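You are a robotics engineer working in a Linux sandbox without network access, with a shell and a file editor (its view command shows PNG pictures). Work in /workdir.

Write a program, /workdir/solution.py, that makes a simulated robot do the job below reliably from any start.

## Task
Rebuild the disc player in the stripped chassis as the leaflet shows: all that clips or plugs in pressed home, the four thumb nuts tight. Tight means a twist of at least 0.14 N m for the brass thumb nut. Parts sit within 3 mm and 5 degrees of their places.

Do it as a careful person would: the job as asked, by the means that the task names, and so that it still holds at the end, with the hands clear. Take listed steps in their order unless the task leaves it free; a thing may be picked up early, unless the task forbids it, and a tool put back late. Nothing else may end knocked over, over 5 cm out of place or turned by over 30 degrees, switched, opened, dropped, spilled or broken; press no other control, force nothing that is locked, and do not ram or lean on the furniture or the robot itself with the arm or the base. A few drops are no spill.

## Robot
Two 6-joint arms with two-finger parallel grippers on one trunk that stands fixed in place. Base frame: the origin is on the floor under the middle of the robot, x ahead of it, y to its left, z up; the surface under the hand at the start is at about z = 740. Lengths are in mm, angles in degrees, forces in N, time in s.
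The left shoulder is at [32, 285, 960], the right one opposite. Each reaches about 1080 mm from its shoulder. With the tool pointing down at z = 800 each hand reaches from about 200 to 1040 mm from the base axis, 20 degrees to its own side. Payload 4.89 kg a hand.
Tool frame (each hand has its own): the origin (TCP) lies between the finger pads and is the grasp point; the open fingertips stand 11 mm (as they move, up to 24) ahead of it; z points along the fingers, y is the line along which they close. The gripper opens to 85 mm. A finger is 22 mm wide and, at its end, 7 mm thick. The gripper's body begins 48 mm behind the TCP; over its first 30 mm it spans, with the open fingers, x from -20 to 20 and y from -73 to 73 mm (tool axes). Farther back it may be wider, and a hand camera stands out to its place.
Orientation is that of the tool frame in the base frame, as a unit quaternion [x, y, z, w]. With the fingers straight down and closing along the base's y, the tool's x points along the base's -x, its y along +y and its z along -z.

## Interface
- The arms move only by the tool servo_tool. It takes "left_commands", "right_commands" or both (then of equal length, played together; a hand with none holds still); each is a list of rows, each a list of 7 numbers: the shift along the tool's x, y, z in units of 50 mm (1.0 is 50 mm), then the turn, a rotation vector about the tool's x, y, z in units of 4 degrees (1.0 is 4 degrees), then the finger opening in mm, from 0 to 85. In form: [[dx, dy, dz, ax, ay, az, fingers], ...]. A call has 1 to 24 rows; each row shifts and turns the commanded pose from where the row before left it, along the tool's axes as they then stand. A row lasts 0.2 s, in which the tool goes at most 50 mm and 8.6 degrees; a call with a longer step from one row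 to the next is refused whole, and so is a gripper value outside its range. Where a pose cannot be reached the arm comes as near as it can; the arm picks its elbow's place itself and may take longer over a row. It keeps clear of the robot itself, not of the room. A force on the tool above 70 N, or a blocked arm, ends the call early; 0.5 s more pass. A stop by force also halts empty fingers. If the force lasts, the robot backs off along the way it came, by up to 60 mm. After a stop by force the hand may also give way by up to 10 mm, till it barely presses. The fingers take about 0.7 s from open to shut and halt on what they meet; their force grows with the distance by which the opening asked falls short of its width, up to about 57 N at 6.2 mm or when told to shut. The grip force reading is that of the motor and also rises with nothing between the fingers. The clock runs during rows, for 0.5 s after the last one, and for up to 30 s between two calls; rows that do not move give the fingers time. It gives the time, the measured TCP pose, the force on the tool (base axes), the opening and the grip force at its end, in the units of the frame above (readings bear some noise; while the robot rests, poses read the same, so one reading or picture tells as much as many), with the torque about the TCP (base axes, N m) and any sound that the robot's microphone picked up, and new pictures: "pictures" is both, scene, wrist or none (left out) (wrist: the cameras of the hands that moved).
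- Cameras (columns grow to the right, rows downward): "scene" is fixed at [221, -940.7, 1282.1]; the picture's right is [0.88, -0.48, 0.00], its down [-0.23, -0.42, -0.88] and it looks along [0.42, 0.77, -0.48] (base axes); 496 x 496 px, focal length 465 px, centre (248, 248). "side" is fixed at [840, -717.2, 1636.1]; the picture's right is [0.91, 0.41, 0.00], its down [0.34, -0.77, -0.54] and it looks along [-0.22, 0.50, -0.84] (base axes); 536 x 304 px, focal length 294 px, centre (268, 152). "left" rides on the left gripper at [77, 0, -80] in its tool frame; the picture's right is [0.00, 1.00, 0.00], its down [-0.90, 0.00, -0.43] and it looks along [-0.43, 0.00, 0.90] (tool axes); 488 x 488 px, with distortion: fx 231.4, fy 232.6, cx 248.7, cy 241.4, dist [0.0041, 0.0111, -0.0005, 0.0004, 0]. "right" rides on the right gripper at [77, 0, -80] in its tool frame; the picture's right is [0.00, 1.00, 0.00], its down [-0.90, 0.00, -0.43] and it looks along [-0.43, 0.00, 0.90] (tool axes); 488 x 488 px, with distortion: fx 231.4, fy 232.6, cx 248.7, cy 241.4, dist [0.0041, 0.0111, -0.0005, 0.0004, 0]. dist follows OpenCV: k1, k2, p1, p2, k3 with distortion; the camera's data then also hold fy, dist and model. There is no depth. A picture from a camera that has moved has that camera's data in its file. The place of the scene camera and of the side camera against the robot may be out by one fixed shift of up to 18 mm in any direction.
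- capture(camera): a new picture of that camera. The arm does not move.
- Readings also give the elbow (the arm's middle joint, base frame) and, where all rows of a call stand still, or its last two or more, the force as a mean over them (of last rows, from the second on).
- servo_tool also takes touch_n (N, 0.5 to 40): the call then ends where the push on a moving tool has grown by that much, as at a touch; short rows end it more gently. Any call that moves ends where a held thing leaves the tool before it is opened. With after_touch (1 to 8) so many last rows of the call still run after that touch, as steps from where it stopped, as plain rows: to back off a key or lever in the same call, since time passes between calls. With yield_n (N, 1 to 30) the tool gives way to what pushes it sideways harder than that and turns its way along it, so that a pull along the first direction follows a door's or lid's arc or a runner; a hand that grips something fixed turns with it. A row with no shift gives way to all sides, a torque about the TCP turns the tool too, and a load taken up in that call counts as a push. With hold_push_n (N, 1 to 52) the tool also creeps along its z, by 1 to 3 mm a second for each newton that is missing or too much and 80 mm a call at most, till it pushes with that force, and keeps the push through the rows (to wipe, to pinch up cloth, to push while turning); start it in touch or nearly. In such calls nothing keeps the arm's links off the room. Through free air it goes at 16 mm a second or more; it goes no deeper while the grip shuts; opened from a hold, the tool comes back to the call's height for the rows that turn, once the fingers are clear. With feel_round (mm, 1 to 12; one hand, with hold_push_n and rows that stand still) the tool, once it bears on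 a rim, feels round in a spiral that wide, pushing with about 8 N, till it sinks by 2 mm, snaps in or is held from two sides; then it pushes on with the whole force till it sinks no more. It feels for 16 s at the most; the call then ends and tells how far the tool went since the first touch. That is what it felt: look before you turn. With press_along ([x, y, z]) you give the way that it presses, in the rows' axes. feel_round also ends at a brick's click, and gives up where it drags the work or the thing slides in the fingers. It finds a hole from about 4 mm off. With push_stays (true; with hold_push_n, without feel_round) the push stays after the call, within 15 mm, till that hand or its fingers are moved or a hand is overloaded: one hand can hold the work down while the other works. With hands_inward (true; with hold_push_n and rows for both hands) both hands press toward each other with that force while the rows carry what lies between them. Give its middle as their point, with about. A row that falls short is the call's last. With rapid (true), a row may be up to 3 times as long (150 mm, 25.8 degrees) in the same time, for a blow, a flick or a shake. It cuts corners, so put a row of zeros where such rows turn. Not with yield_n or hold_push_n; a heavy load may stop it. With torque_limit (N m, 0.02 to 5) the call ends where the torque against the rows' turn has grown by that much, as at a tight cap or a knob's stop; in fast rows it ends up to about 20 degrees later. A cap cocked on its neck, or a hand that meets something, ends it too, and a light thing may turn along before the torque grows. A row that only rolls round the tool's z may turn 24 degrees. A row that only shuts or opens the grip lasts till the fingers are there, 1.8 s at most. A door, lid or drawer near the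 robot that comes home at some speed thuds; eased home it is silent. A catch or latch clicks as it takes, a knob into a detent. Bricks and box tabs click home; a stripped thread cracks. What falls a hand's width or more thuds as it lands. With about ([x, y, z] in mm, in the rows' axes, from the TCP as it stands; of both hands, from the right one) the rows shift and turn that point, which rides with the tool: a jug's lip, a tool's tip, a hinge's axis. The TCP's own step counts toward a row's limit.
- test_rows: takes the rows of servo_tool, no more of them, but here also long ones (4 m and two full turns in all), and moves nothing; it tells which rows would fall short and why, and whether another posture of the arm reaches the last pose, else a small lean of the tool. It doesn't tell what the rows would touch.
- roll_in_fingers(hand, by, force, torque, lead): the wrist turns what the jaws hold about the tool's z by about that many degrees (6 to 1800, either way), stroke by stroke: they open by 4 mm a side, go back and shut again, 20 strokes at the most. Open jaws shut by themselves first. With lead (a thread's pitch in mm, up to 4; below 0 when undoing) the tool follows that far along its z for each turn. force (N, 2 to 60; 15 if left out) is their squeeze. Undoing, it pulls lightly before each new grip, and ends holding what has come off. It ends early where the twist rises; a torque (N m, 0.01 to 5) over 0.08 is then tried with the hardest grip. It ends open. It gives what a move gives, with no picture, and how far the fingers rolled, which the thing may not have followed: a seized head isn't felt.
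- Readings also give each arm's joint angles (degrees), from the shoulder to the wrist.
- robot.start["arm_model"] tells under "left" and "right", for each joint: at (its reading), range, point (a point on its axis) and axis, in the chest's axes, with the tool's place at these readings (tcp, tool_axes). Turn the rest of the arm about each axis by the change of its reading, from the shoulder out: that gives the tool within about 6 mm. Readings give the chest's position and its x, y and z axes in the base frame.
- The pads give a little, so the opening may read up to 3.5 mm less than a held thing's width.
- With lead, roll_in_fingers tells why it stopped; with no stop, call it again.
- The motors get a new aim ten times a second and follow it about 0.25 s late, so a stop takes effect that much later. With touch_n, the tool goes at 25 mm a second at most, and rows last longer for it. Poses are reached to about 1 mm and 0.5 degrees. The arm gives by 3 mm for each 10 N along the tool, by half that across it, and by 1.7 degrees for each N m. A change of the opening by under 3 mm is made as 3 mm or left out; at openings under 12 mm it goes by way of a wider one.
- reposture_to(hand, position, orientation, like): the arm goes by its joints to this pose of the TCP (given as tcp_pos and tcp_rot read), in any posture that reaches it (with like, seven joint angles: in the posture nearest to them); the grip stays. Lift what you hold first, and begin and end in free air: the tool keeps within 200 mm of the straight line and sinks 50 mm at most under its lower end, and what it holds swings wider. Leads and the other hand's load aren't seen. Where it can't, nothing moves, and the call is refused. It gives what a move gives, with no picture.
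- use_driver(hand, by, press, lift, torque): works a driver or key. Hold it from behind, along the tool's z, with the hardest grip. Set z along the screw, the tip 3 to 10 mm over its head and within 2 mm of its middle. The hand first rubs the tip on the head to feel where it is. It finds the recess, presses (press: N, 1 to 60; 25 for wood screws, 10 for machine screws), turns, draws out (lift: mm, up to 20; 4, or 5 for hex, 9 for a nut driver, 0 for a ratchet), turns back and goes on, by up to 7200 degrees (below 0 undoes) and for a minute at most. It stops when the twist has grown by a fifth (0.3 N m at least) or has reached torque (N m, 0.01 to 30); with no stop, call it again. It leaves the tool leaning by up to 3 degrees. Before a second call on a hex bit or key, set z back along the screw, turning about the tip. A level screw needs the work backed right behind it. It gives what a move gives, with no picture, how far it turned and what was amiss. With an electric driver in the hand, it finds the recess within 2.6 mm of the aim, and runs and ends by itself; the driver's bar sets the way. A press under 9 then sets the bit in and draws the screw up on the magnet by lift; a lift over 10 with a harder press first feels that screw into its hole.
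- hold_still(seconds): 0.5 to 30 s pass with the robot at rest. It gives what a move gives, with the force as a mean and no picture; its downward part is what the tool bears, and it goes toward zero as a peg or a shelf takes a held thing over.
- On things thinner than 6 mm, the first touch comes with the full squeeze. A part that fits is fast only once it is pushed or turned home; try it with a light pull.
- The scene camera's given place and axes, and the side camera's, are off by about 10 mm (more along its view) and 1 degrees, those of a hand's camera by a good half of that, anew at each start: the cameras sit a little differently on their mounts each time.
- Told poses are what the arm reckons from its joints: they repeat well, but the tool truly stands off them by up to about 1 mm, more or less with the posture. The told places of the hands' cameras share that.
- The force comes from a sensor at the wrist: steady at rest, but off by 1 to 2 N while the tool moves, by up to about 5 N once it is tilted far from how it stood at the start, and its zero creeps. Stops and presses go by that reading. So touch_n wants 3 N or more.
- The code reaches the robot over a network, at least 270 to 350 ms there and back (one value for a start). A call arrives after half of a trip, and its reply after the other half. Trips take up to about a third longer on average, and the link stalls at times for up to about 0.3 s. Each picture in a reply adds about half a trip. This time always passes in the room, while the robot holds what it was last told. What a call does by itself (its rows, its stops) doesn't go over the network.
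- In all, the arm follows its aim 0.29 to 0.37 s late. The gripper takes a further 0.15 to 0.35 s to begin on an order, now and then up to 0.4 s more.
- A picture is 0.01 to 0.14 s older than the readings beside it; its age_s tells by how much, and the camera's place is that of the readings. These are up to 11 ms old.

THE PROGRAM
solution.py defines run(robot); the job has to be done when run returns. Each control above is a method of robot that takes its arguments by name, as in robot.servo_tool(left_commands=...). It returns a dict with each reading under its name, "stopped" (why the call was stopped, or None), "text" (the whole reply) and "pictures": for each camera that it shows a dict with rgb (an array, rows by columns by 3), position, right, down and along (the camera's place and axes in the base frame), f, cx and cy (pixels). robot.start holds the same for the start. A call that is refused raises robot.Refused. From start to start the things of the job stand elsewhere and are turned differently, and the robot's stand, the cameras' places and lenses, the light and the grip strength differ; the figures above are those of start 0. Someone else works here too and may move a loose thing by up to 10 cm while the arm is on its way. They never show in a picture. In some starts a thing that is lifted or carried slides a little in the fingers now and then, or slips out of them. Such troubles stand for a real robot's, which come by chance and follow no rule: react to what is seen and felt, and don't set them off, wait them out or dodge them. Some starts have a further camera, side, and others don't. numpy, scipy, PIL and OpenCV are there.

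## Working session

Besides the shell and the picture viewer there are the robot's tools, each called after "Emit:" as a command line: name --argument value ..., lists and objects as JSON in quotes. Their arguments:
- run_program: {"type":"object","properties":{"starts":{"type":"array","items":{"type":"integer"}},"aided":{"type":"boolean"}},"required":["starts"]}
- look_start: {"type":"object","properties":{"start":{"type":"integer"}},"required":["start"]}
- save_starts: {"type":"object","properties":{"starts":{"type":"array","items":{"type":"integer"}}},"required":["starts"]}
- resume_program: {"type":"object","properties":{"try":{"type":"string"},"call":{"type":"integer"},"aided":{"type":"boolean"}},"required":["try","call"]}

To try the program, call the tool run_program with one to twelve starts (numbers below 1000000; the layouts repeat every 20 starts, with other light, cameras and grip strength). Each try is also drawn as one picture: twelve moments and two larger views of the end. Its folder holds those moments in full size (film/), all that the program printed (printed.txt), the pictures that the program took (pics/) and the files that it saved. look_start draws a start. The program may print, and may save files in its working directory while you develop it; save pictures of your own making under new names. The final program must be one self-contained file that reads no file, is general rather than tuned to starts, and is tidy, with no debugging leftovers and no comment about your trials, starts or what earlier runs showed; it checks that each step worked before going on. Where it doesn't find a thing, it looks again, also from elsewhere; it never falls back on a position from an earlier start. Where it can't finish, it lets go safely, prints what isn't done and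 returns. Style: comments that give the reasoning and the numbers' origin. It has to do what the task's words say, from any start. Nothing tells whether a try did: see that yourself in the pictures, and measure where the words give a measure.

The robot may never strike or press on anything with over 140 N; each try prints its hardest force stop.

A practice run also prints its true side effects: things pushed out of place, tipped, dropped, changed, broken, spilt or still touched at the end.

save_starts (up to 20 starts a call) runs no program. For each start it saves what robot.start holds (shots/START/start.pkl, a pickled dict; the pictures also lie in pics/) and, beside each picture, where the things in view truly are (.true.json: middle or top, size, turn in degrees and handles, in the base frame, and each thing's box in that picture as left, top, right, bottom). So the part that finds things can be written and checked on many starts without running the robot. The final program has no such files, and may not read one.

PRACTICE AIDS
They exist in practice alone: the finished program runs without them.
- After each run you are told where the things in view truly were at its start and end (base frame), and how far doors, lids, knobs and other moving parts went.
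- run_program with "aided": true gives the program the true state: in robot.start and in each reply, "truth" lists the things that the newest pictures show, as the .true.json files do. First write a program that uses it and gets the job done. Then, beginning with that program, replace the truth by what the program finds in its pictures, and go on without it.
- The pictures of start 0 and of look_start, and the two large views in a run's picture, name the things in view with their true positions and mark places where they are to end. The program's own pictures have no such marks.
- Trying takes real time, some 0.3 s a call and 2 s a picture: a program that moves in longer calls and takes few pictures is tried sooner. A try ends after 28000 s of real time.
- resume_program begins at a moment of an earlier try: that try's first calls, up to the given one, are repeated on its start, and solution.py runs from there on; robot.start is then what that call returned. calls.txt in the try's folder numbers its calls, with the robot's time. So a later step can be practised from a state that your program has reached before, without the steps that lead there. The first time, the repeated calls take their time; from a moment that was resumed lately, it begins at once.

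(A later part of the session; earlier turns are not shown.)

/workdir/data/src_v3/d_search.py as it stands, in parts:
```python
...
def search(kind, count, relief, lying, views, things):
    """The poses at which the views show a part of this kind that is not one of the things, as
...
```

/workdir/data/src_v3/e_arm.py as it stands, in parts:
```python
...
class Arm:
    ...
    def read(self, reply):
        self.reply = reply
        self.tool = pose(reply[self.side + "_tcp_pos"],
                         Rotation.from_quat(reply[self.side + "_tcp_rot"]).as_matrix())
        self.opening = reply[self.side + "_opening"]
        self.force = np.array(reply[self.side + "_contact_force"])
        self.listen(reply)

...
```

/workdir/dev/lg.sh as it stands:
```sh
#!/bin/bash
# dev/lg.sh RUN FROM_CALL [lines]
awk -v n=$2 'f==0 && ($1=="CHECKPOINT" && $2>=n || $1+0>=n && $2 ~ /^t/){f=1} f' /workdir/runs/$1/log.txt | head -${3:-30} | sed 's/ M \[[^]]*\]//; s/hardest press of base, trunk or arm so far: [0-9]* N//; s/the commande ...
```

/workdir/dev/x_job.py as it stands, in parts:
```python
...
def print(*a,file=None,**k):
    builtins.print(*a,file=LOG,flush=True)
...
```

```bash
cd /workdir && sed -n 22,132p src/b_models.py
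```

```text
@functools.cache
def hand(opening):
    """The room that the hand takes up, in the tool frame; opening in whole millimetres."""
    face, tip = opening / 2, fingertip(opening)
    finger = (box("", (-11, 11), (face, face + 7), (tip - 38, tip))
              + box("", (-8, 8), (face + 7, face + 13), (tip - 40, tip - 4))
              + box("", (-15, 15), (face, face + 31), (tip - 60, tip - 39))
              + box("", (-20, 20), (0, face + 31), (-70, -47))
              + box("", (-20, 20), (0, 60 + opening / 6), (-105, min(tip - 75, -55))))
    return Solid(mirrored(finger) + rod("", (0, 0), 78, (-200, -84))
                 + box("", (-58, -30), (-20, 20), (-127, -76))  # connector
                 + box("", (30, 70), (-7, 7), (-127, -97))  # the camera's stalk
                 + box("", (63, 100), (-15, 15), (-118, -76)))  # the camera


# The player's frame: origin on the mat under the middle of the chassis, x toward the rear
# wall, y toward the mains board. Each part's own frame lies as the part does in the player.
BENCH, MAT_THICKNESS, FLOOR = 740, 8, 15
DECKS = FLOOR, 24.5, 34  # where a dropped part may lie in the chassis: floor, boards, drive
MAT = np.array([[-115, -440], [205, 440]])
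STUDS = [(64, 64), (64, -48), (-48, 64), (-48, -48)]


def peg(centre, diameter, base, shoulder, top):
    """A post with a snap peg on it."""
    return rod("white", centre, diameter, (base, shoulder)) + rod("white", centre, 3.5, (shoulder, top))


CHASSIS = Solid(
    box("steel", (-100, 100), across(361), (11.5, FLOOR))
    + mirrored(box("steel", (-100, 100), (178.1, 180.5), (FLOOR, 59))
               + box("steel", (-100, -96.7), (169, 178.1), (FLOOR, 45.3))  # the panel's ribs
               + box("steel", (-85.6, -82), (169, 178.1), (FLOOR, 45.3)))
    + box("steel", (97.6, 100), (-180.5, 122.5), (FLOOR, 59))  # the rear wall and its notch
    + box("steel", (97.6, 100), (122.5, 153.7), (FLOOR, 28.8))
    + box("steel", (97.6, 100), (153.7, 180.5), (FLOOR, 59))
    + sum((peg(centre, 8, FLOOR, 22.5, 29) for centre in
           [*itertools.product((-46, 50), (-91, -165)), *itertools.product((-50, 52), (111, 165))]), [])
    + sum((rod("metal", centre, 5, (FLOOR, 44)) for centre in STUDS), [])
    + sum((box("black", x, y, (FLOOR, 35.4)) for x in ((-74.5, -71.25), (-68.75, -65.5))
           for y in ((-73, -62), (-170, -159))), []))  # the display's guides

# The workplace is furnished round the chassis: mat, bench, wall, shelf, the foam holders that
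# the parts come in, and the leaflet on its stand, which is an A3 sheet that leans back.
GROUND = Solid(box("mat", *MAT.T, (-MAT_THICKNESS, 0))
               + box("wood", (-385, 420), (-900, 550), (-60, -MAT_THICKNESS)))
FURNITURE = Solid(box("", (415, 600), (-900, 900), (-60, 900)) + box("", (-1100, -96), (622, 900), (-60, 900)))
SHEET = Solid(box("paper", (0, 0.3), across(420), (0, 297)))
LEAFLET = Solid(box("paper", (-1, 12), across(422), (-6, 300)) + box("paper", (12, 150), across(422), (-6, 200)))
LEAFLET_PLACE = shift(220, 0, -3) @ turn(Y, 30)
TUNER_HOLDER = shift(85.5, -312, 8)
HOLDERS = Solid(
    box("pink", (67, 104), (-316, -308), (0, 8))  # for the tuner
    + sum((box("pink", x, y, (0, 20)) for x in ((144, 152), (154, 162))  # the display
           for y in ((-420, -410), (-334, -324))), [])
    + sum((box("pink", x, y, (0, 12)) for x in ((143.7, 151.7), (162.3, 170.3))  # the panel
           for y in ((-100, -80), (160, 180))), [])
    + sum((box("pink", x, y, (0, top)) for x, top in (((172, 176.5), 13), ((176.5, 183.5), 8), ((183.5, 188), 13))
           for y in ((275.5, 280.5), (299.5, 304.5))), []))  # and the fuse


def eyelets(xs, y):
    return mirrored(sum((spot("pad", (x, y), 8.8, 1.6) + spot("hole", (x, y), 4.5, 1.6) for x in xs), []))


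DECODER = Solid(
    box("green", across(130), across(88), (0, 1.6)) + eyelets((-58, 38), 37)
    + rod("navy", (0, 0), 20, (1.6, 27.6)) + spot("metal", (0, 0), 15.3, 27.6)  # capacitor
    + box("black", (-50, -26), (-11, 15), (1.6, 4.6))  # chip
    + peg((-38, 24), 7, 1.6, 4.4, 11.3) + peg((-38, -20), 7, 1.6, 4.4, 11.3)
    + box("black", (-12, 24.7), (-34.9, -27.1), (1.6, 9.3))  # the tuner's socket
    + box("black", (50.3, 63.3), (-28, 36), (1.6, 15.7)))  # jacks
MAINS = Solid(
    box("brown", across(130), across(68), (0, 1.6)) + eyelets((-58, 44), 27)
    + box("yellow", (-9.8, 17.6), across(25.6), (1.6, 27))  # transformer
    + box("black", (-1, 9), across(26.2), (1.6, 27.3))
    + rod("black", (47, 0), 19.5, (1.6, 21.6)) + spot("metal", (47, 0), 15, 21.6)  # capacitor
    + mirrored(box("metal", (-44.7, -35.3), (10.4, 17.2), (1.6, 13.7))))  # fuse clips
SWITCH = Solid(
    mirrored(box("black", (1.7, 5.25), across(37.8), (0, 27.8)), axis=0)  # flanges
    + box("black", across(10.5), across(30), (0, 27.8))
    + box("black", (-19.6, -5.25), across(23.6), (0, 23.6))
    + box("red", (5.25, 7.4), across(15.8), (8, 21)))
FUSE = Solid(rod("white", (0, 0), 5.6, (-10, 10), axis=1) + mirrored(rod("metal", (0, 0), 5.9, (10, 16), axis=1)))
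TUNER = Solid(
    box("metal", across(42), across(11.6), (0, 26.6))
    + box("metal", (-15, 3), across(2), (-6.6, 0)) + box("metal", (8.5, 15.5), across(2), (-6.6, 0))
    + rod("brass", (0, 18), 7.7, (21, 30), axis=0))
COOLER = Solid(
    box("metal", across(28), across(54), (0, 2.8)) + mirrored(spot("hole", (0, 22), 4.5, 2.8))
    + sum((box("metal", across(28), 4.75 * k + np.array(across(1.5)), (2.8, 21)) for k in range(-3, 4)), []))
DAMPER = Solid(rod("blue", (0, 0), 15.6, (0.2, 11.8)) + rod("hole", (0, 0), 4.8, (0.18, 11.82)))
DRIVE = Solid(
    box("black", across(136), across(136), (0, 7))
    + mirrored(mirrored(spot("hole", (56, 56), 6, 7)), axis=0)
    + rod("black", (0, 0), 23.7, (7, 17)) + rod("black", (0, 0), 28.3, (17, 21))  # motor, turntable
    + rod("brass", (0, 0), 12, (21, 23)) + rod("white", (-34, 30), 27, (7, 8.2))  # hub, gear
    + box("metal", (26, 52), across(26), (7, 14)) + box("metal", (-68, -64), across(75.4), (7, 14.7))
    + mirrored(rod("black", (0, 62), 9.8, (7, 23.5)) + rod("black", (0, 62), 3.5, (23.5, 31))))
NUT = Solid(rod("brass", (0, 0), 19.2, (3.5, 12.7)) + rod("brass", (0, 0), 11.5, (0, 3.5))
            + rod("hole", (0, 0), 5, (-0.02, 12.72)))
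BRIDGE = Solid(
    box("black", across(23.6), across(138), (0, 4)) + mirrored(spot("hole", (0, 62), 4.6, 4))
    + mirrored(box("black", (9.6, 11.8), across(107.5), (4, 8)), axis=0)
    + rod("black", (0, 0), 31.8, (4, 14)) + spot("white", (0, 0), 21.7, 14) + spot("black", (0, 0), 5.8, 14))
DISPLAY = Solid(box("blue", across(1.6), across(100), (0, 36)) + box("glass", (-8.6, -0.8), across(71.6), (12, 32.3)))
BUTTONS = [(y, 24.3) for y in (93, 106, 119, 146)]
PANEL = Solid(
    box("black", across(10), across(355), (0, 46))
    + box("slot", (-5.02, -4.5), (-53.6, 69.6), (24.4, 35.6)) + box("slot", (-5.02, -4.5), (-157, -75), (15.3, 37))
    + sum((rod("button", centre, 10.5, (-5.02, -4.5), axis=0) for centre in BUTTONS), []))
```

```bash
cd /workdir && python - <<'E'
import re,glob
for d in sorted(glob.glob('runs/033*'))+sorted(glob.glob('runs/028*')):
    T=open(d+'/log.txt').read();fr=re.search(r'frame (\S+)',T)[1]
    out=[]
    for k in range(11,15):
        m=re.search(rf'CHECKPOINT \d+ step {k} .*?CHECKPOINT',T,re.S)
        if not m: continue
        s=re.findall(r'sunk True \[\S+,(\S+)\] ',m[0]);r=re.findall(r't\d+ (\w) roll_in_fingers [^@]*@ \[\S+,(\S+)\] [^\n]*rolled: (\S+)',m[0]);se=re.findall(r'seen True \[\S+,(\S+)\] \S+ truth-belief \[\S+,(\S+)\]',m[0])
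        out.append(f"{r[0][0]} e{se[-1][1] if se else ''} s{s[-1]} "+','.join(f'{z}' for _,z,a in r)+f' {sum(float(a) for *_,a in r):.0f}')
    print(d[-2:],fr.split(',')[-1],' | '.join(out))
E
```

```text
60 747.4] r e0.2 s4.1 65.3,65.6,64.5,66.7 2161 | r e8.2 s4.5 66.2,63.7,64.1,66.4 2174 | r e0.2 s4.6 66.8,66.3,66.3,67.4 2176 | r e0.2 s4.4 67.1,66.9,67.3,67.3 2180
61 747.6] r e0.0 s5.3 66.9,63.7,64.9,65.7 2159 | r e-0.0 s4.9 66.6,65.5,65.2,66.6 2151 | r e0.0 s4.7 66.7,65.6,65.2,66.8 2174 | r e34.0 s5.2 66.4,67.8,66.4,66.5 2150
62 747.7] r e-0.1 s4.7 65.6,65.7,65.0,65.8 2149 | r e-0.0 s4.3 66.6,64.6,66.8,67.0 2158 | r e-0.1 s5.1 67.0,65.5,64.8,65.7 2173 | r e33.9 s4.0 66.5,66.4,66.2,67.3 2172
63 746.6] r e1.0 s3.8 65.9,64.9,65.1,67.3 2152 | r e1.0 s4.0 66.4,65.0,66.1,67.2 2161 | r e1.0 s4.4 66.1,66.5,66.0,66.4 2177 | r e43.0 s4.5 66.2,66.0,66.0,66.2 2152
64 746.9] 
65 747.0] r e0.6 s4.1 67.1,65.3,65.3,67.1 2160 | r e0.6 s3.8 65.6,66.1,66.3,67.3 2160 | r e0.6 s4.3 66.6,65.8,65.6,66.6 2151 | r e0.6 s4.2 69.6,65.6,65.2,67.4,66.5 2269
66 747.2] r e0.4 s3.8 65.6,66.3,66.5,66.6 2160 | r e0.4 s4.3 65.8,65.5,64.7,65.9 2160 | r e0.4 s4.3 66.3,65.7,65.8,66.0 2151 | r e0.4 s4.4 66.2,66.0,66.4,66.5 2174
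67 747.5] r e0.1 s4.2 66.6,64.2,65.1,67.1 2159 | r e0.1 s4.4 66.9,64.8,66.2,66.2 2171 | r e0.2 s5.0 66.7,65.0,66.2,66.4 2151 | r e1.1 s4.5 66.8,66.1,66.6,66.9 2174
70 748.5] 
72 747.6] r e-0.0 s4.6 66.2,64.7,65.8,66.8 2176 | r e-8.0 s4.5 66.8,65.3,66.0,67.4 2161 | r e0.1 s4.2 66.8,65.7,66.5,66.8 2171 | r e0.1 s4.5 66.9,66.7,66.4,66.4 2145
73 747.2] r e0.5 s4.0 66.1,64.0,65.2,66.4 2153 | r e0.5 s4.7 65.6,65.3,65.9,65.8 2161 | r e0.5 s5.2 66.7,64.9,65.2,65.2 2154 | r e0.5 s4.8 66.2,65.5,65.8,65.9 2152
78 747.6] r e0.1 s4.3 67.0,66.1,67.2,67.4 2153 | r e0.1 s4.6 65.2,65.1,64.9,65.7 2161 | r e-4.9 s4.7 66.9,65.7,66.9,66.2 2177 | r e2.6 s2.0 65.8,65.5,65.6,72.2,72.9,71.6,71.5,72.0 2162
48 747.3] r e0.2 s4.2 66.2,64.2,64.8,67.2 2152 | r e-4.7 s4.5 66.1,64.7,64.2,66.1 2160 | r e-4.7 s4.6 65.8,65.7,65.2,66.7 2151 | r e0.3 s4.3 66.7,66.0,65.7,66.8 2157
49 747.2] 
50 746.9] r e0.9 s5.0 66.2,63.8,63.5,65.8 2159 | r e0.7 s4.5 66.8,65.2,64.5,66.7 2143 | r e0.6 s4.9 65.3,65.8,66.5,66.6 2159 | r e0.7 s3.8 66.3,66.0,65.8,66.7 2156
51 747.9] r e-0.3 s4.2 66.9,65.6,65.1,66.8 2150 | r e-0.3 s4.4 66.0,64.8,66.6,67.3 2158 | r e-0.3 s4.6 66.9,66.7,66.7,66.5 2150 | r e-0.3 s4.3 66.4,65.5,67.0,67.0 2168
52 746.2] r e1.3 s3.8 66.0,66.8,65.2,67.4 2151 | r e-6.7 s3.7 66.0,65.3,65.1,67.0 2159 | r e1.3 s4.8 67.0,66.3,66.6,65.7 2151 | r e1.4 s4.3 66.5,66.4,66.2,66.2 2145
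53 748.2] r e-0.6 s4.2 66.3,63.8,63.7,65.7 2157 | r e-0.6 s4.6 66.2,64.3,65.8,67.0 2158 | r e-8.6 s4.8 67.1,65.8,65.4,65.2 2149 | r e-0.6 s4.5 66.4,65.6,65.9,66.0 2172
54 747.6] r e0.0 s4.3 65.7,65.4,65.9,66.1 2151 | r e-0.0 s4.2 66.3,65.3,64.7,66.9 2159 | r e0.0 s4.6 66.3,66.0,65.6,66.5 2170 | r e34.0 s4.4 66.3,65.6,65.5,66.5 2144
55 747.5] r e0.1 s3.8 66.4,67.4,66.0,67.7 2175 | r e0.1 s4.3 66.6,65.3,66.1,66.8 2160 | r e0.2 s6.8 67.5,65.7,65.6,66.2,65.2 2301 | r e0.1 s4.3 66.5,65.8,65.6,66.7 2171
56 747.3] 
57 747.3] r e0.3 s4.3 66.0,64.6,66.0,67.1 2174 | r e8.4 s3.9 65.4,64.6,65.6,66.6 2158 | r e0.3 s4.3 66.9,65.8,67.2,66.4 2174 | r e34.3 s4.7 66.5,65.6,66.0,66.9 2168
58 747.6] r e0.1 s4.6 65.8,65.8,67.3,66.6 2177 | r e0.1 s4.4 66.0,64.4,64.6,65.9 2161 | r e0.1 s5.1 66.9,65.7,66.0,65.2 2153 | r e0.1 s4.5 66.6,65.8,66.1,66.3 2152
59 747.6] r e0.0 s4.5 66.5,65.1,64.4,66.6 2172 | r e0.0 s4.5 66.1,64.6,65.0,66.7 2157 | r e-8.0 s5.1 66.7,65.7,66.0,66.1 2154 | r e0.1 s4.3 66.9,65.7,67.3,66.7 2167
```

```bash
cd /workdir && W=200 dev/lg.sh 033_start78 344 22; cat dev/fits.py | head -30; S=5 C=50 python dev/fits.py 033_start78 168 170 172 175 177 179
```

```text
  344 t1348 r 3r j28  @ [-49.1,63.8,95.9] F [0.5,-0.1,-0.8] o 28.5 0.1 
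    fit#162 CHASSIS 1 v d [-0.28,-0.13,0.16] [-0.0,-0.0,0.1] w 0.60
    fit#163 NUT 1 v d [-0.01,0.11,-0.61] [-1.4,0.5,-0.0] w 0.64
    fit#164 NUT 1 v d [-0.18,-0.19,-2.91] [-1.3,0.5,-0.0] w 0.64
    fit#165 NUT 1 v d [-0.35,-0.49,-5.18] [-1.1,0.3,0.0] w 0.62
   seated -0.6 truth-belief [111.3,-111.8,-0.1]
CHECKPOINT 344 step 14 thumb nut real 1991 cpu 77
PLAN thumb nut 3.2 right open 27.2 grip 3 -> mat from [34.1,-455.5,1.4] z[-0.1,1.0,-0.0]
  345 t1353 r 18r j85  @ [-24.6,-408.4,52.9] F [-0.3,1.0,0.8] o 84.9 0.0 
    fit#166 NUT 2 v d [-0.46,-0.2,-0.25] [-0.2,-0.0,-0.2] w 0.37
    fit#167 NUT 2 v d [0.0,-0.03,-0.1] [-0.0,-0.0,-0.1] w 0.37
    fit#168 NUT 2 v d [-0.72,3.04,-0.44] [-3.4,-0.2,-0.1] w 0.37
    fit#169 NUT 2 v d [0.0,-0.01,-0.03] [-0.2,-0.0,0.0] w 0.37
    fit#170 NUT 2 v d [-0.09,0.31,-0.03] [-0.0,-0.0,0.1] w 0.35
   seen True [33.5,-455.4,1.7] z[-0.1,1.0,-0.0] truth-belief [-0.8,3.1,-0.1]
  347 t1358 r 3r j27  @ [32.0,-421.9,36.2] F [-0.5,0.9,0.1] o 26.7 0.0 
  348 t1360 r 5r j27 {'touch_n': 6} @ [33.4,-438.8,19.0] F [0.0,0.9,0.7] o 26.7 0.0 
  351 t1364 r 3r j0  @ [32.7,-439.2,18.1] F [-0.3,-0.3,1.9] o 18.3 50.1 
  352 t1366 r 4r j0 {'touch_n': 25} @ [31.9,-438.6,37.0] F [-0.1,0.2,-0.2] o 18.3 49.7 
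  355 t1377 r 11r j0 {'touch_n': 12} @ [-10.9,-389.9,55.9] F [2.0,-0.6,-0.1] o 18.3 49.2 
    fit#171 NUT 1 v d [-0.0,-0.01,-0.01] [-0.0,0.0,0.0] w 0.24
    fit#172 NUT 1 v d [-0.24,-0.01,-0.41] [0.1,5.6,-0.1] w 0.43
# python dev/fits.py RUN_DIR n n n ... : overlays of logged fits
exec(open('/workdir/dev/rec.py').read())
d='/workdir/runs/'+sys.argv[1];ims=[];size=int(os.environ.get('S',440))
for n in sys.argv[2:]:
    name,p0,p,fr,things,vs=pickle.load(open(f'{d}/fit{n}.pkl','rb'))
    for s in vs:
        v=View.__new__(View);vars(v).update(s);e=Eye(None);vars(e).update(s['eye']);v.eye=e;v.rgb=cv2.imdecode(s['rgb'],1);v.smooth=v.rgb.astype(np.uint16)*256
        ims.append(label(overlay(v,[(globals()[name],p,[(globals()[a],b) for a,b in things if a])],crop=int(os.environ.get('C',20)),size=size),f'{n} {name}'))
pack(ims)
```

View /workdir/view/a.png

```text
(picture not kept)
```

```bash
cd /workdir && S=300 C=20 python dev/fits.py 033_start78 167 169 172 175 177 179
```

```text
(no output)
```

View /workdir/view/a.png

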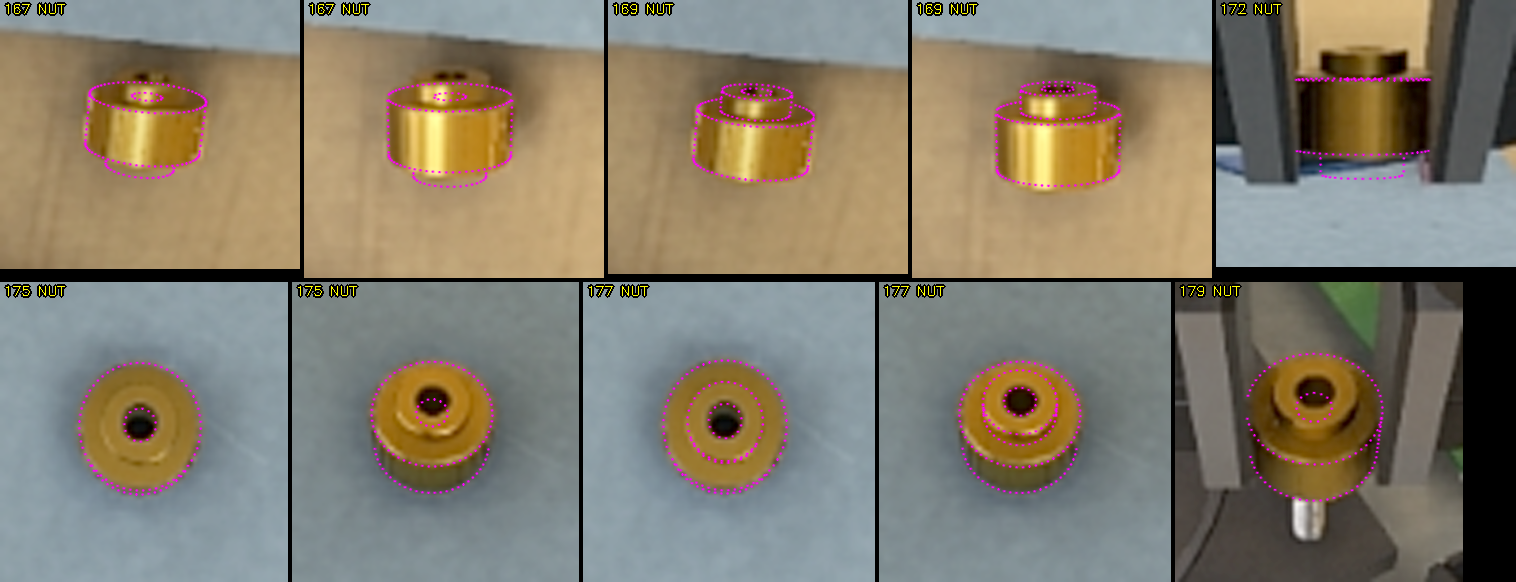

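```bash
cd /workdir && cat src/c_vision.py
```

```text
# ---------------------------------------------------------------------------------------------
# Seeing: fitting the edges of a solid to the hand cameras' pictures
# ---------------------------------------------------------------------------------------------

class View:
    """One picture of a hand camera."""

    COARSE = 4  # pixels to a cell of the masks

    def __init__(self, picture, eye, opening):
        self.eye, self.opening = eye, opening
        self.focal = np.array([picture["f"], picture.get("fy", picture["f"])])
        self.centre = np.array([picture["cx"], picture["cy"]])
        self.dist = picture.get("dist", np.zeros(5))
        self.told = told_place(picture)
        self.rgb = picture["rgb"]
        self.smooth = cv2.GaussianBlur(self.rgb.astype(np.uint16) * 256, (0, 0), 0.6)
        # Most of any picture is mat, bench or chassis, which are about equally bright.
        self.brightness = np.percentile(np.log(self.rgb[len(self.rgb) // 3::4, ::4] + 4.0).mean(2), 62)

    @property
    def camera(self):
        return self.told @ self.eye.mount

    @property
    def tool(self):
        return self.told @ inverse(self.eye.told)

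    def hiders(self, things):
        """The hand and these things, in the camera's frame."""
        back = inverse(self.camera)
        return ([(hand(round(self.opening)), inverse(self.eye.on_tool))]
                + [(solid, back @ place) for solid, place in things])

    def edges(self, solid, place, things, reach):
        spacing = np.clip(round(solid.extent / 20) / 2 + 0.5, 1, 3)
        return Edges(self, solid, inverse(self.camera) @ place, self.hiders(things), reach, spacing)

    def project(self, points):
        """Pixels of points given in the camera's frame, by OpenCV's lens model."""
        depth = np.maximum(points[..., 2], 1e-3)
        x, y = np.clip(points[..., 0] / depth, -2, 2), np.clip(points[..., 1] / depth, -2, 2)
        k1, k2, p1, p2, k3 = self.dist
        r = x * x + y * y
        scale = 1 + r * (k1 + r * (k2 + r * k3))
        return np.stack([x * scale + 2 * p1 * x * y + p2 * (r + 2 * x * x),
                         y * scale + p1 * (r + 2 * y * y) + 2 * p2 * x * y],
                        axis=-1) * self.focal + self.centre

    def inside(self, pixels, border=6):
        return ((pixels > border) & (pixels < np.array(self.rgb.shape[1::-1]) - border)).all(-1)

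    def shows(self, points, hiders):
        """Which of these points, given in the camera's frame, are in the picture and not hidden."""
        keep = self.inside(self.project(points)) & (points[:, 2] > 20)
        keep[keep] = (first_hit(hiders, np.zeros(3), unit(points[keep]))
                      > np.linalg.norm(points[keep], axis=1) - 1.5)
        return keep

    def rays(self):
        """A ray in the camera's frame for every COARSE-th pixel."""
        pixels = np.dstack(np.meshgrid(*(np.arange(0.0, n, self.COARSE) for n in self.rgb.shape[1::-1])))
        flat = (pixels - self.centre) / self.focal
        for _ in range(3):
            rays = np.dstack([flat, np.ones(flat.shape[:2])])
            flat = flat + (pixels - self.project(rays)) / self.focal
        return unit(rays)

    def bare(self, things):
        """A coarse mask of the pixels that show neither the hand nor one of these things."""
        rays = self.rays()
        free = np.isinf(first_hit(self.hiders(things), np.zeros(3), rays.reshape(-1, 3)))
        return cv2.erode(free.reshape(rays.shape[:2]).astype(np.float32), np.ones((2, 2)))

    def colours(self, pixels):
        return sample(self.smooth, pixels) / np.float32(256)

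    def tones(self, points):
        """At points given in the camera's frame: brightness, red against blue and green against
        both, as logarithms and taken from the mat's, so that exposure and cast drop out."""
        mix = np.float32([[1 / 3, 1, -0.5], [1 / 3, 0, 1], [1 / 3, -1, -0.5]])
        return np.log(self.colours(self.project(points)) + 4) @ mix - np.float32([self.brightness, *self.eye.cast])


def told_place(picture):
    axes = np.column_stack([picture["right"], picture["down"], picture["along"]])
    return pose(picture["position"], Rotation.from_matrix(axes).as_matrix())


def sample(image, pixels):
    """Bilinear lookup of an array of pixels whose last axis is (column, row)."""
    grid = pixels.reshape(-1, pixels.shape[-2], 2).astype(np.float32)
    found = cv2.remap(image, grid, None, cv2.INTER_LINEAR, borderMode=cv2.BORDER_REPLICATE)
    return found.reshape(pixels.shape[:-1] + image.shape[2:])


class Edges:
    """The edges that a solid should show in a view, and the contrast found across each.

    place is the solid's pose in the camera's frame; hiders are (solid, pose) in that frame too.
    strength[i, k] tells how much of an edge lies offsets[k] pixels beside point i, and
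    slope[i] how far that point's image moves across the edge for each unit of a twist()."""

    def __init__(self, view, solid, place, hiders, reach, spacing):
        points, tangents = solid.outline(inverse(place)[:3, 3], spacing)
        seen = apply(place, points)
        keep = view.shows(seen, hiders)
        self.points, seen = points[keep], seen[keep]
        if not keep.any():
            return
        self.pixels = view.project(seen)
        motion = np.stack([view.project(seen + 0.01 * axis) - self.pixels
                           for axis in place[:3, :3].T], axis=1) / 0.01
        along = unit(np.einsum("nk,nkp->np", tangents[keep], motion))
        self.normals = along[:, ::-1] * (1, -1)
        push = np.einsum("nkp,np->nk", motion, self.normals)
        self.slope = np.hstack([push, np.radians(np.cross(self.points, push))])
        # Colour profiles in half-pixel steps, on three lines side by side to tame the grain.
        steps = np.arange(-reach - 1, reach + 1.1, 0.5)
        self.offsets = steps[1:-1]
        lines = (self.pixels[:, None, None] + np.array([-1.3, 0, 1.3])[:, None, None]
                 * along[:, None, None] + steps[:, None] * self.normals[:, None, None])
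        colour = view.colours(lines)
        profile = colour.mean(1)
        self.contrast = np.linalg.norm(profile[:, 2:] - profile[:, :-2], axis=2)
        askew = np.linalg.norm(colour[:, 2] - colour[:, 0], axis=2)[:, 1:-1] / 2.6
        # Saturating at about 10 levels a pixel keeps a glint from outvoting a faint true edge.
        clear = np.maximum(self.contrast - askew - 1.5, 0)
        self.strength = clear / (clear + 10)

    def __len__(self):
        return len(self.points)

    def nearest(self, expected, width):
        """For each point, the offset of the likeliest edge near the expected one, and a weight."""
        c = self.contrast
        peak = (c[:, 1:-1] >= c[:, :-2]) & (c[:, 1:-1] > c[:, 2:])
        bend = np.minimum(c[:, :-2] - 2 * c[:, 1:-1] + c[:, 2:], -1e-6)
        where = self.offsets[1:-1] + 0.25 * np.clip((c[:, :-2] - c[:, 2:]) / bend, -1, 1)
        worth = peak * self.strength[:, 1:-1] / (1 + ((where - expected[:, None]) / width) ** 2) ** 2
        each, best = np.arange(len(c)), worth.argmax(1)
        return where[each, best], worth[each, best]


def best_step(sets, slopes, start):
    """The step, a few units from start at most, that lays the edges on the most contrast.

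    A random search that narrows on its best tries, so that no single wrong edge can trap it."""
    strength, slope = np.vstack([edges.strength for edges in sets]), np.vstack(slopes)
    random = np.random.default_rng(0)
    few = random.permutation(len(slope))[:500]
    strength, slope = strength[few], slope[few]
    ridge = strength - cv2.blur(strength, (17, 1), borderType=cv2.BORDER_REFLECT)
    mean, root = np.zeros(len(start)), np.eye(len(start))
    best = mean
    for count, soften in ((2500, 2.5), (800, 2.0), (600, 1.5), (400, 1.0)):
        table = np.pad(cv2.GaussianBlur(ridge, (13, 1), soften), ((0, 0), (1, 1)))
        tries = np.vstack([best, mean + random.normal(size=(count, len(start))) @ root.T])
        column = np.rint(2 * tries @ slope.T).astype(int) + table.shape[1] // 2
        score = table[np.arange(len(slope)), np.clip(column, 0, table.shape[1] - 1)].mean(1)
        score -= 0.002 * ((tries - start) ** 2).sum(1)
        top = tries[np.argsort(-score)[:20]]
        best, mean = top[0], top[:8].mean(0)
        root = np.linalg.cholesky(np.cov(top.T) + 0.001 * np.eye(len(start)))
    return best


def refine_step(sets, slopes, start, width):
    """Robust least squares on the nearest edges; a unit away from start costs as much as a
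    pixel's miss at one point."""
    slope, step = np.vstack(slopes), np.zeros(len(start))
    for narrowing in (1.5, 1.2, 1.0, 1.0):
        found = [edges.nearest(each @ step, width * narrowing) for edges, each in zip(sets, slopes)]
        offset, weight = (np.concatenate(column) for column in zip(*found))
        step = np.linalg.solve((slope.T * weight) @ slope + np.eye(len(start)),
                               (slope.T * weight) @ offset + start)
    return step


def leeway(frame, shifts, turns):
    """How far a thing may be off, along and about a frame's axes, as steps in the thing's own."""
    return adjoint(frame) * np.r_[shifts, turns]


def fit(solid, place, views, freedom, things=(), reach=12):
    """The solid's pose that best suits the views, and how well it does (0 to 1).

    freedom is a leeway() round place; reach is how many pixels off the first guess may be."""
    total, sets = np.zeros(6), []
    for reach, width in [(reach, None)] * (reach > 5) + [(5, 2.0), (4, 1.2), (4, 0.8)]:
        sets = [edges for edges in (view.edges(solid, place, things, reach) for view in views) if len(edges)]
        if sum(map(len, sets)) < 12:
            return place, 0.0
        slopes = [edges.slope @ freedom for edges in sets]
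        step = refine_step(sets, slopes, -total, width) if width else best_step(sets, slopes, -total)
        total, place = total + step, place @ twist(freedom @ step)
    return place, np.concatenate([edges.nearest(each @ step, 1.2)[1] for edges, each in zip(sets, slopes)]).mean()


def find_fingers(eye, views):
    """A first correction of the camera's seat, which may be out by 20 mm along its view."""
    tries = []
    for along in (0, -9, 9, -18, 18):
        eye.mount = shift(0, 0, along)
        tries.append((calibrate(eye, views)[1], eye.mount))
    eye.mount = max(tries, key=lambda each: each[0])[1]


def calibrate(eye, views, frame=None):
    """Corrects the camera's seat by its own fingers and, if its pose is roughly given, by the
    chassis. Returns the chassis's pose and the fit's worth.

    The fingers fix where the camera sits; the chassis, seen from several sides, how it is turned."""
    freedom = np.diag([5, 5, 5] + [0.05 if frame is None else 0.5] * 3 + [3, 3, 2, 0.02, 0.02, 0.6])
    total = np.zeros(12)
    rough = [(28, None), (10, None)] if frame is None else [(10, None)]
    for reach, width in rough + [(5, 2.0), (4, 1.2), (4, 0.8), (4, 0.8)]:
        sets, slopes = [], []
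        for view in views:
            place = inverse(eye.on_tool)
            seen = [(Edges(view, pads(view.opening), place, [], reach, 1), place, 0)]
            if frame is not None:
                seen.append((view.edges(CHASSIS, frame, (), reach), inverse(view.camera) @ frame, 1))
            for edges, place, moves in seen:
                if len(edges):
                    sets.append(edges)
                    slopes.append(np.c_[-edges.slope @ adjoint(inverse(place)), moves * edges.slope] @ freedom)
        if width:
            step = refine_step(sets, slopes, -total, width)
        else:  # the rough search moves one thing only: the camera, or else the chassis
            step, free = np.zeros(12), slice(0, 3) if frame is None else slice(6, 12)
            step[free] = best_step(sets, [each[:, free] for each in slopes], -total[free])
        total += step
        eye.mount = eye.mount @ twist((freedom @ step)[:6])
        frame = None if frame is None else frame @ twist((freedom @ step)[6:])
    return frame, np.concatenate([edges.nearest(each @ step, 1.2)[1] for edges, each in zip(sets, slopes)]).mean()


def find_cast(eye, views, frame):
    """Sets the camera's colour cast to the tone of the mat, wherever these views show it."""
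    spots = apply(frame, np.c_[np.random.default_rng(0).uniform(*MAT, (2000, 2)), np.zeros(2000)])
    tones = []
    for view in views:
        seen = apply(inverse(view.camera), spots)
        seen = seen[view.shows(seen, view.hiders([(CHASSIS, frame)]))]
        tones.extend(view.tones(seen) if len(seen) else [])
    eye.cast = eye.cast + np.median(tones, axis=0)[1:]


def find_leaflet(views, frame):
    """The leaflet stands behind the mat; it is wanted only so as to keep clear of it."""
    tries = []
    for x, y in itertools.product((215, 235), (0, -25, 25)):
        place = frame @ shift(x, y, -3) @ turn(Y, 30)
        for reach in (20, 8):
            place, worth = fit(SHEET, place, views, leeway(LEVEL, (5, 7, 2), (0.1, 1, 0.5)), [(CHASSIS, frame)], reach)
        tries.append((worth, place))
        if worth > 0.5:
            break
    return max(tries, key=lambda each: each[0])
```

```bash
cd /workdir && cat src/d_search.py; sed -n 1,5p src/b_models.py
```

```text
# ---------------------------------------------------------------------------------------------
# Searching: where on the bench do several pictures agree with a part's outline and colours?
# ---------------------------------------------------------------------------------------------

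# Each material's usual tone (see View.tones) and its spread, measured under many lights.
TONES = {
    "mat": ((0, 0.01, 0), (0.25, 0.08, 0.04)), "wood": ((0, 0.81, 0.06), (0.3, 0.16, 0.05)),
    "green": ((-0.5, 0.28, 0.33), (0.35, 0.2, 0.17)), "brown": ((-0.35, 1.1, 0), (0.35, 0.4, 0.07)),
    "yellow": ((0, 1.17, 0.29), (0.4, 0.35, 0.12)), "brass": ((-0.35, 1.45, 0.28), (0.45, 0.45, 0.15)),
    "blue": ((-0.45, -0.5, -0.03), (0.35, 0.22, 0.06)), "black": ((-0.75, 0.25, -0.05), (0.35, 0.14, 0.06)),
    "glass": ((-1.1, 0.25, 0.05), (0.45, 0.4, 0.15)), "metal": ((0.05, 0.4, -0.01), (0.4, 0.25, 0.06)),
    "steel": ((0.15, 0.25, 0), (0.35, 0.12, 0.05)), "white": ((0.35, 0.4, 0), (0.25, 0.17, 0.05)),
    "red": ((-0.8, 1.1, -0.36), (0.45, 0.4, 0.15)), "hole": ((-1.2, 0.3, 0), (0.6, 0.7, 0.15)),
}


def tone_match(tones, material):
    """From -1, where a tone is that of the bare mat or bench, to 1 for the material's."""
    def likelihood(name):
        mean, width = np.float32(TONES[name])
        return (1 + (((tones - mean) / width) ** 2).sum(-1) / 4) ** -3.5 / width.prod()

    own = likelihood(material)
    return 2 * own / (own + likelihood("mat") + likelihood("wood") + 1.5) - 1


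def surface(solid, eye, count, margin=0):
    """Rays from an eye into the solid's box: the points they hit and the material there, and
    the points in the box that the other rays were aimed at."""
    aims = solid.centre + (solid.size + 2 * margin) * np.random.default_rng(0).uniform(-0.5, 0.5, (count, 3))
    depth, piece, _ = solid.cast(eye, unit(aims - eye))
    hit = np.isfinite(depth)
    return eye + unit(aims - eye)[hit] * depth[hit, None], solid.material[piece[hit]], aims[~hit]


def likeness(solid, place, views, things):
    """How well the pictures show the solid's colours at this pose and not round it, -1 to 1.
    Small patches count for more than their share: it is they that tell a part's ends apart."""
    found, around = {}, []
    for view in views:
        local, hiders = inverse(view.camera) @ place, view.hiders(things)
        points, material, beside = surface(solid, inverse(local)[:3, 3], 700, 5)
        seen, beside = apply(local, points), apply(local, beside)
        shown = view.shows(seen, hiders)
        for name in set(material[shown]) & set(TONES):
            found.setdefault(name, []).extend(tone_match(view.tones(seen[shown & (material == name)]), name))
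        beside = beside[view.shows(beside, hiders)]
        if len(beside) and found:
            around.extend(tone_match(view.tones(beside), max(found, key=lambda name: len(found[name]))))
    if not found:
        return 0.0
    own = np.average([np.mean(each) for each in found.values()], weights=[len(each) ** 0.5 for each in found.values()])
    return own - (np.mean(np.maximum(around, 0)) if around else 0)


class Relief:
    """Edges and colours at each cell of a grid over the bench, level by level, as the mean of
    all views that see the cell. What really lies at a level agrees between views; the rest
    smears out. area holds the grid's corners in the frame, whose z is the mat's top."""

    LEVEL, SIDES, RIM = 4, 12, 40  # mm between levels; directions of edges; spare cells all round

    def __init__(self, views, frame, area, things, cell=2):
        self.frame, self.corner, self.cell, self.cache = frame, np.array(area[0], float), cell, {}
        self.size = tuple(((np.array(area[1]) - area[0]) // cell).astype(int).tolist())
        self.cells = np.dstack(np.meshgrid(*map(np.arange, self.size))) * cell + self.corner
        self.maps = [self.flatten(view, things) for view in views]

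    def flatten(self, view, things):
        """A view laid out on the mat's plane: edge direction (doubled, so that its sign drops
        out), tones, and whether the pixel is of use. Also the camera's place over that plane."""
        camera = inverse(self.frame) @ view.camera
        x, y = (start + self.cell * np.arange(-self.RIM, count + self.RIM, 0.5)
                for start, count in zip(self.corner, self.size))
        seen = apply(inverse(camera), np.dstack([*np.meshgrid(x, y), np.zeros((len(y), len(x)))]))
        pixels = view.project(seen)
        usable = sample(view.bare(things), pixels / view.COARSE) * view.inside(pixels, 2) * (seen[..., 2] > 30)
        tones = view.tones(seen)
        gx, gy = (cv2.Sobel(tones, cv2.CV_32F, k, 1 - k) / 8 for k in (1, 0))
        edge = np.dstack([(gx * gx - gy * gy).sum(2), 2 * (gx * gy).sum(2)])
        strength = np.sqrt(np.linalg.norm(edge, axis=2, keepdims=True)) + 1e-6
        edge = cv2.GaussianBlur(edge / (strength * (strength + 0.06)), (0, 0), 1.0)
        layers = np.dstack([edge, tones, np.ones_like(usable)]) * usable[..., None]
        return np.ascontiguousarray(layers[::2, ::2], np.float32), camera[:3, 3]

    def layer(self, level, what):
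        """The evidence, in hundredths, for a material or an edge's direction (a number) at a level."""
        if level not in self.cache:
            stack = []
            for layers, eye in self.maps:
                # A higher plane's picture is the mat's, shrunk toward the point under the camera.
                scale, foot = eye[2] / max(eye[2] - level * self.LEVEL, 1), (eye[:2] - self.corner) / self.cell
                stack.append(cv2.warpAffine(layers, np.c_[scale * np.eye(2), foot * (1 - scale) + self.RIM],
                                            self.size, flags=cv2.INTER_LINEAR | cv2.WARP_INVERSE_MAP))
            stack = np.array(stack)
            total, whole = stack.sum(0), stack[..., 5:] > 0.99
            tones, count = np.sort(np.where(whole, stack[..., 2:5], 9), axis=0), whole.sum(0)[None]
            median = (np.take_along_axis(tones, np.maximum(count - 1, 0) // 2, 0)  # leaves glare out
                      + np.take_along_axis(tones, count // 2, 0))[0] / 2
            self.cache[level] = total[..., :2] / (total[..., 5:] + 0.5), median, count[0, ..., 0] > 0
        if (level, what) not in self.cache:
            edge, tones, seen = self.cache[level]
            if what in TONES:
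                found = tone_match(tones, what) * seen
            else:
                phase = 2 * np.pi * what / self.SIDES
                found = edge @ np.float32([-np.cos(phase), -np.sin(phase)])
            self.cache[level, what] = np.rint(100 * found).astype(np.int16)
        return self.cache[level, what]

    def heights(self, things):
        """For each cell, the height of the topmost of these things; -inf where none lies."""
        spots = apply(self.frame, np.insert(self.cells, 2, 0, axis=2)).reshape(-1, 3)
        eye = apply(self.frame, (0, 0, 1e6))
        return 1e6 - first_hit(things, eye, unit(spots - eye)).reshape(self.cells.shape[:2])

    def matches(self, solid, rest, period, stances, count):
        """The best poses of a solid that rests so, as (score, pose); it looks the same again
        after turning by period degrees. Each stance is a lean, the height of the solid's lowest
        point, and a mask of the cells where it may lie like that."""
        rest = rest @ pose(-solid.centre)
        points, tangents, patches, materials = template(solid, rest)
        spots, hull = np.vstack([points, patches]), apply(rest, solid.creases(3)[0])
        steps = int(np.radians(period) * np.linalg.norm(spots[:, :2], axis=1).max() / self.cell / 1.3)
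        (width, height), found = self.size, []
        for lean, base, mask in stances:
            left, top, columns, rows = cv2.boundingRect(mask.astype(np.uint8))
            for yaw in np.linspace(0, period, max(steps, 1), endpoint=False) if rows else ():
                turned = lean @ turn(Z, yaw)
                turned[2, 3] = base - (hull @ turned[2, :3]).min()
                cells = np.rint(apply(turned, spots) / (self.cell, self.cell, self.LEVEL)) + (left, top, 0)
                sides = np.rint(np.arctan2(tangents @ turned[1, :3], tangents @ turned[0, :3]) / np.pi * self.SIDES)
                score = np.where(mask[top:top + rows, left:left + columns], 0, -15000).astype(np.int16)
                for (i, j, level), what in zip(cells.astype(int).tolist(), (sides % self.SIDES).tolist() + materials):
                    if -columns < i < width and -rows < j < height:
                        source = self.layer(level, what)[max(j, 0):j + rows, max(i, 0):i + columns]
                        score[max(-j, 0):, max(-i, 0):][:source.shape[0], :source.shape[1]] += source
                for _ in range(count):
                    _, best, _, (i, j) = cv2.minMaxLoc(score)
                    found.append((best / 100 / len(points),
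                                  self.frame @ shift(*self.cells[top + j, left + i], 0) @ turned @ rest))
                    cv2.circle(score, (i, j), int(12 / self.cell), -15000, -1)
        return found


def template(solid, rest):
    """What shows from straight above: edge points with their tangents, and patches of colour."""
    random, eye = np.random.default_rng(0), apply(inverse(rest), (0.1, 0.2, 2000))
    points, tangents = solid.outline(eye, 1.5)
    few = np.resize(random.permutation(len(points)), 100)
    patches, material, _ = surface(solid, eye, 1500)
    groups = [np.flatnonzero(material == name) for name in TONES]
    shares = np.sqrt([len(group) for group in groups])
    some = np.concatenate([group[:round(22 * share / shares.sum())] for group, share in zip(groups, shares)])
    return (apply(rest, points[few]), tangents[few] @ rest[:3, :3].T,
            apply(rest, patches[some]), material[some].tolist())


def best_views(views, solid, place, things, count):
    """The views that show most of the solid, and largest."""
    spots = apply(place, solid.centre + solid.size * np.random.default_rng(0).uniform(-0.4, 0.4, (24, 3)))
    ranked = []
    for view in views:
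        seen = apply(inverse(view.camera), spots)
        ranked.append(view.shows(seen, view.hiders(things)).mean() / np.linalg.norm(seen.mean(0)))
    return [views[k] for k in np.argsort(ranked)[::-1][:count] if ranked[k] > 0.3 * max(ranked)]


def upright_at(solid, place):
    """A frame at the solid's middle with the base's axes, as seen from the solid's own."""
    return inverse(place) @ pose(apply(place, solid.centre))


def examine(kind, place, views, things):
    """Fits a rough pose to the views. Returns how much it then looks like the part, and the pose."""
    views, lean = best_views(views, kind.solid, place, things, 5), min(10, 400 / kind.solid.extent)
    for _ in range(2):
        freedom = leeway(upright_at(kind.solid, place), (2, 2, 2), (lean, lean, lean / 2))
        place, worth = fit(kind.solid, place, views, freedom, things, reach=9)
    return worth + 0.3 * likeness(kind.solid, place, views, things), place


def by_its_buttons(place, views, things):
    """The front panel's outline is the same end for end, and tells little of a shift along it.
    Its pale buttons settle both; where they do not show, they are on the side not seen."""
    spots = np.array([[(-5.02, y, z + dz) for y, z in BUTTONS] for dz in (0, -9, 9)])

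    def pallor(place):
        found = []
        for view in views:
            local = inverse(view.camera) @ place
            seen = apply(local, spots)
            if unit(seen[0, 1]) @ local[:3, 0] > 0.3:
                middle, below, above = view.tones(seen)[..., 0]
                paler = np.clip(middle - np.maximum(below, above), 0, 0.6)
                found.extend(paler[view.shows(seen[0], view.hiders(things))] - 0.15)
        return sum(found)

    tries = [max((each @ shift(0, y, 0) for y in sorted(range(-40, 41), key=abs)), key=pallor)
             for each in (place, place @ HALF_TURN)]
    best = max(tries, key=pallor)
    return best if pallor(best) > 0.4 else max((place, place @ HALF_TURN), key=pallor)


def on_the_bench(kind, relief, heights):
    """The stances of a part outside the chassis. Across the mat's edge it leans down to the bench."""
    stances = [(LEVEL, base, np.isinf(heights)) for base in kind.bases]
    for (axis, end), degrees in itertools.product(np.ndindex(2, 2), kind.leans):
        outward = (2 * end - 1) * (relief.cells[..., axis] - MAT[end, axis])
        stances.append((turn(np.cross(Z, np.eye(3)[axis]), (2 * end - 1) * degrees), -MAT_THICKNESS,
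                        np.isinf(heights) & (outward > -4) & (outward < min(kind.solid.extent, 30) + 2)))
    return stances


def in_the_chassis(kind, relief, heights):
    """The stances of a part that has dropped into the chassis."""
    return [(LEVEL, deck, np.abs(heights - deck) < 4) for deck in DECKS]


def candidates(kind, relief, stances, count):
    """Rough poses of a kind of part: a list for each of count spots, the likeliest first."""
    solid, found = kind.solid, []
    for rotation, period in kind.rests:
        found += relief.matches(solid, rotation, period, stances, min(count, 7))
    found.sort(key=lambda each: -each[0])
    spots, middles = [], np.zeros((0, 3))
    for score, place in found[:1500]:
        gaps = np.linalg.norm(middles - apply(place, solid.centre), axis=1)
        if not len(gaps) or gaps.min() > max(12, 0.6 * solid.extent):
            if len(spots) < count and score > 0.1:
                spots.append([(score, place)])
                middles = np.vstack([middles, apply(place, solid.centre)])
        else:
            spot = spots[gaps.argmin()]
            if len(spot) < 4 and score > 0.75 * spot[0][0] and all(kind.apart(place, other)[1] > 22 for _, other in spot):
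                spot.append((score, place))
    return [[place for _, place in spot] for spot in spots]


def search(kind, count, relief, lying, views, things):
    """The poses at which the views show a part of this kind that is not one of the things, as
    (score, pose). Parts score 0.3 to 0.85 and what merely resembles them 0.3 at most."""
    stances = lying(kind, relief, relief.heights([each for each in things if each[0] is not HOLDERS]))
    found, known = [], [place for solid, place in things if solid is kind.solid]
    for k, spot in enumerate(candidates(kind, relief, stances, count + 8)):
        if k > count and sum(score > 0.36 for score, _ in found) >= count:
            break
        score, place = max((examine(kind, place, views, things) for place in spot), key=first)
        if kind.spin is Z and score > 0.15 and (score < 0.42 or angle(place[:3, 2], Z) > 10):
            score, place = max([(score, place)] + [examine(kind, each, views, things)
                                                   for each in kind.tumbled(place)], key=first)
        if score > 0.27 and all(kind.apart(place, other)[0] > 10 for other in known):
            found.append((score, by_its_buttons(place, views, things) if kind.solid is PANEL else place))
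            known.append(place)
    return found


def find_chassis(views):
    """The chassis's rough pose, its open side toward the robot. Its mat lies on the bench."""
    relief = Relief(views, shift(0, 0, BENCH + MAT_THICKNESS), ((320, -440), (1000, 440)), [], cell=4)
    anywhere = [(LEVEL, CHASSIS.low[:, 2].min(), np.ones(relief.cells.shape[:2], bool))]
    tries = [relief.matches(CHASSIS, turn(Z, yaw), 0, anywhere, 1)[0] for yaw in np.arange(-12, 13, 1.5)]
    place = max(tries, key=first)[1]
    for reach in (10, 6):
        place, worth = fit(CHASSIS, place, views, leeway(LEVEL, (4, 4, 0.3), (0.01, 0.01, 1)), reach=reach)
    return place, worth
# ---------------------------------------------------------------------------------------------
# The hand, the workplace and the parts. Sizes that the task does not give were measured in
# the hand cameras' pictures, to about 0.3 mm.
# ---------------------------------------------------------------------------------------------
```

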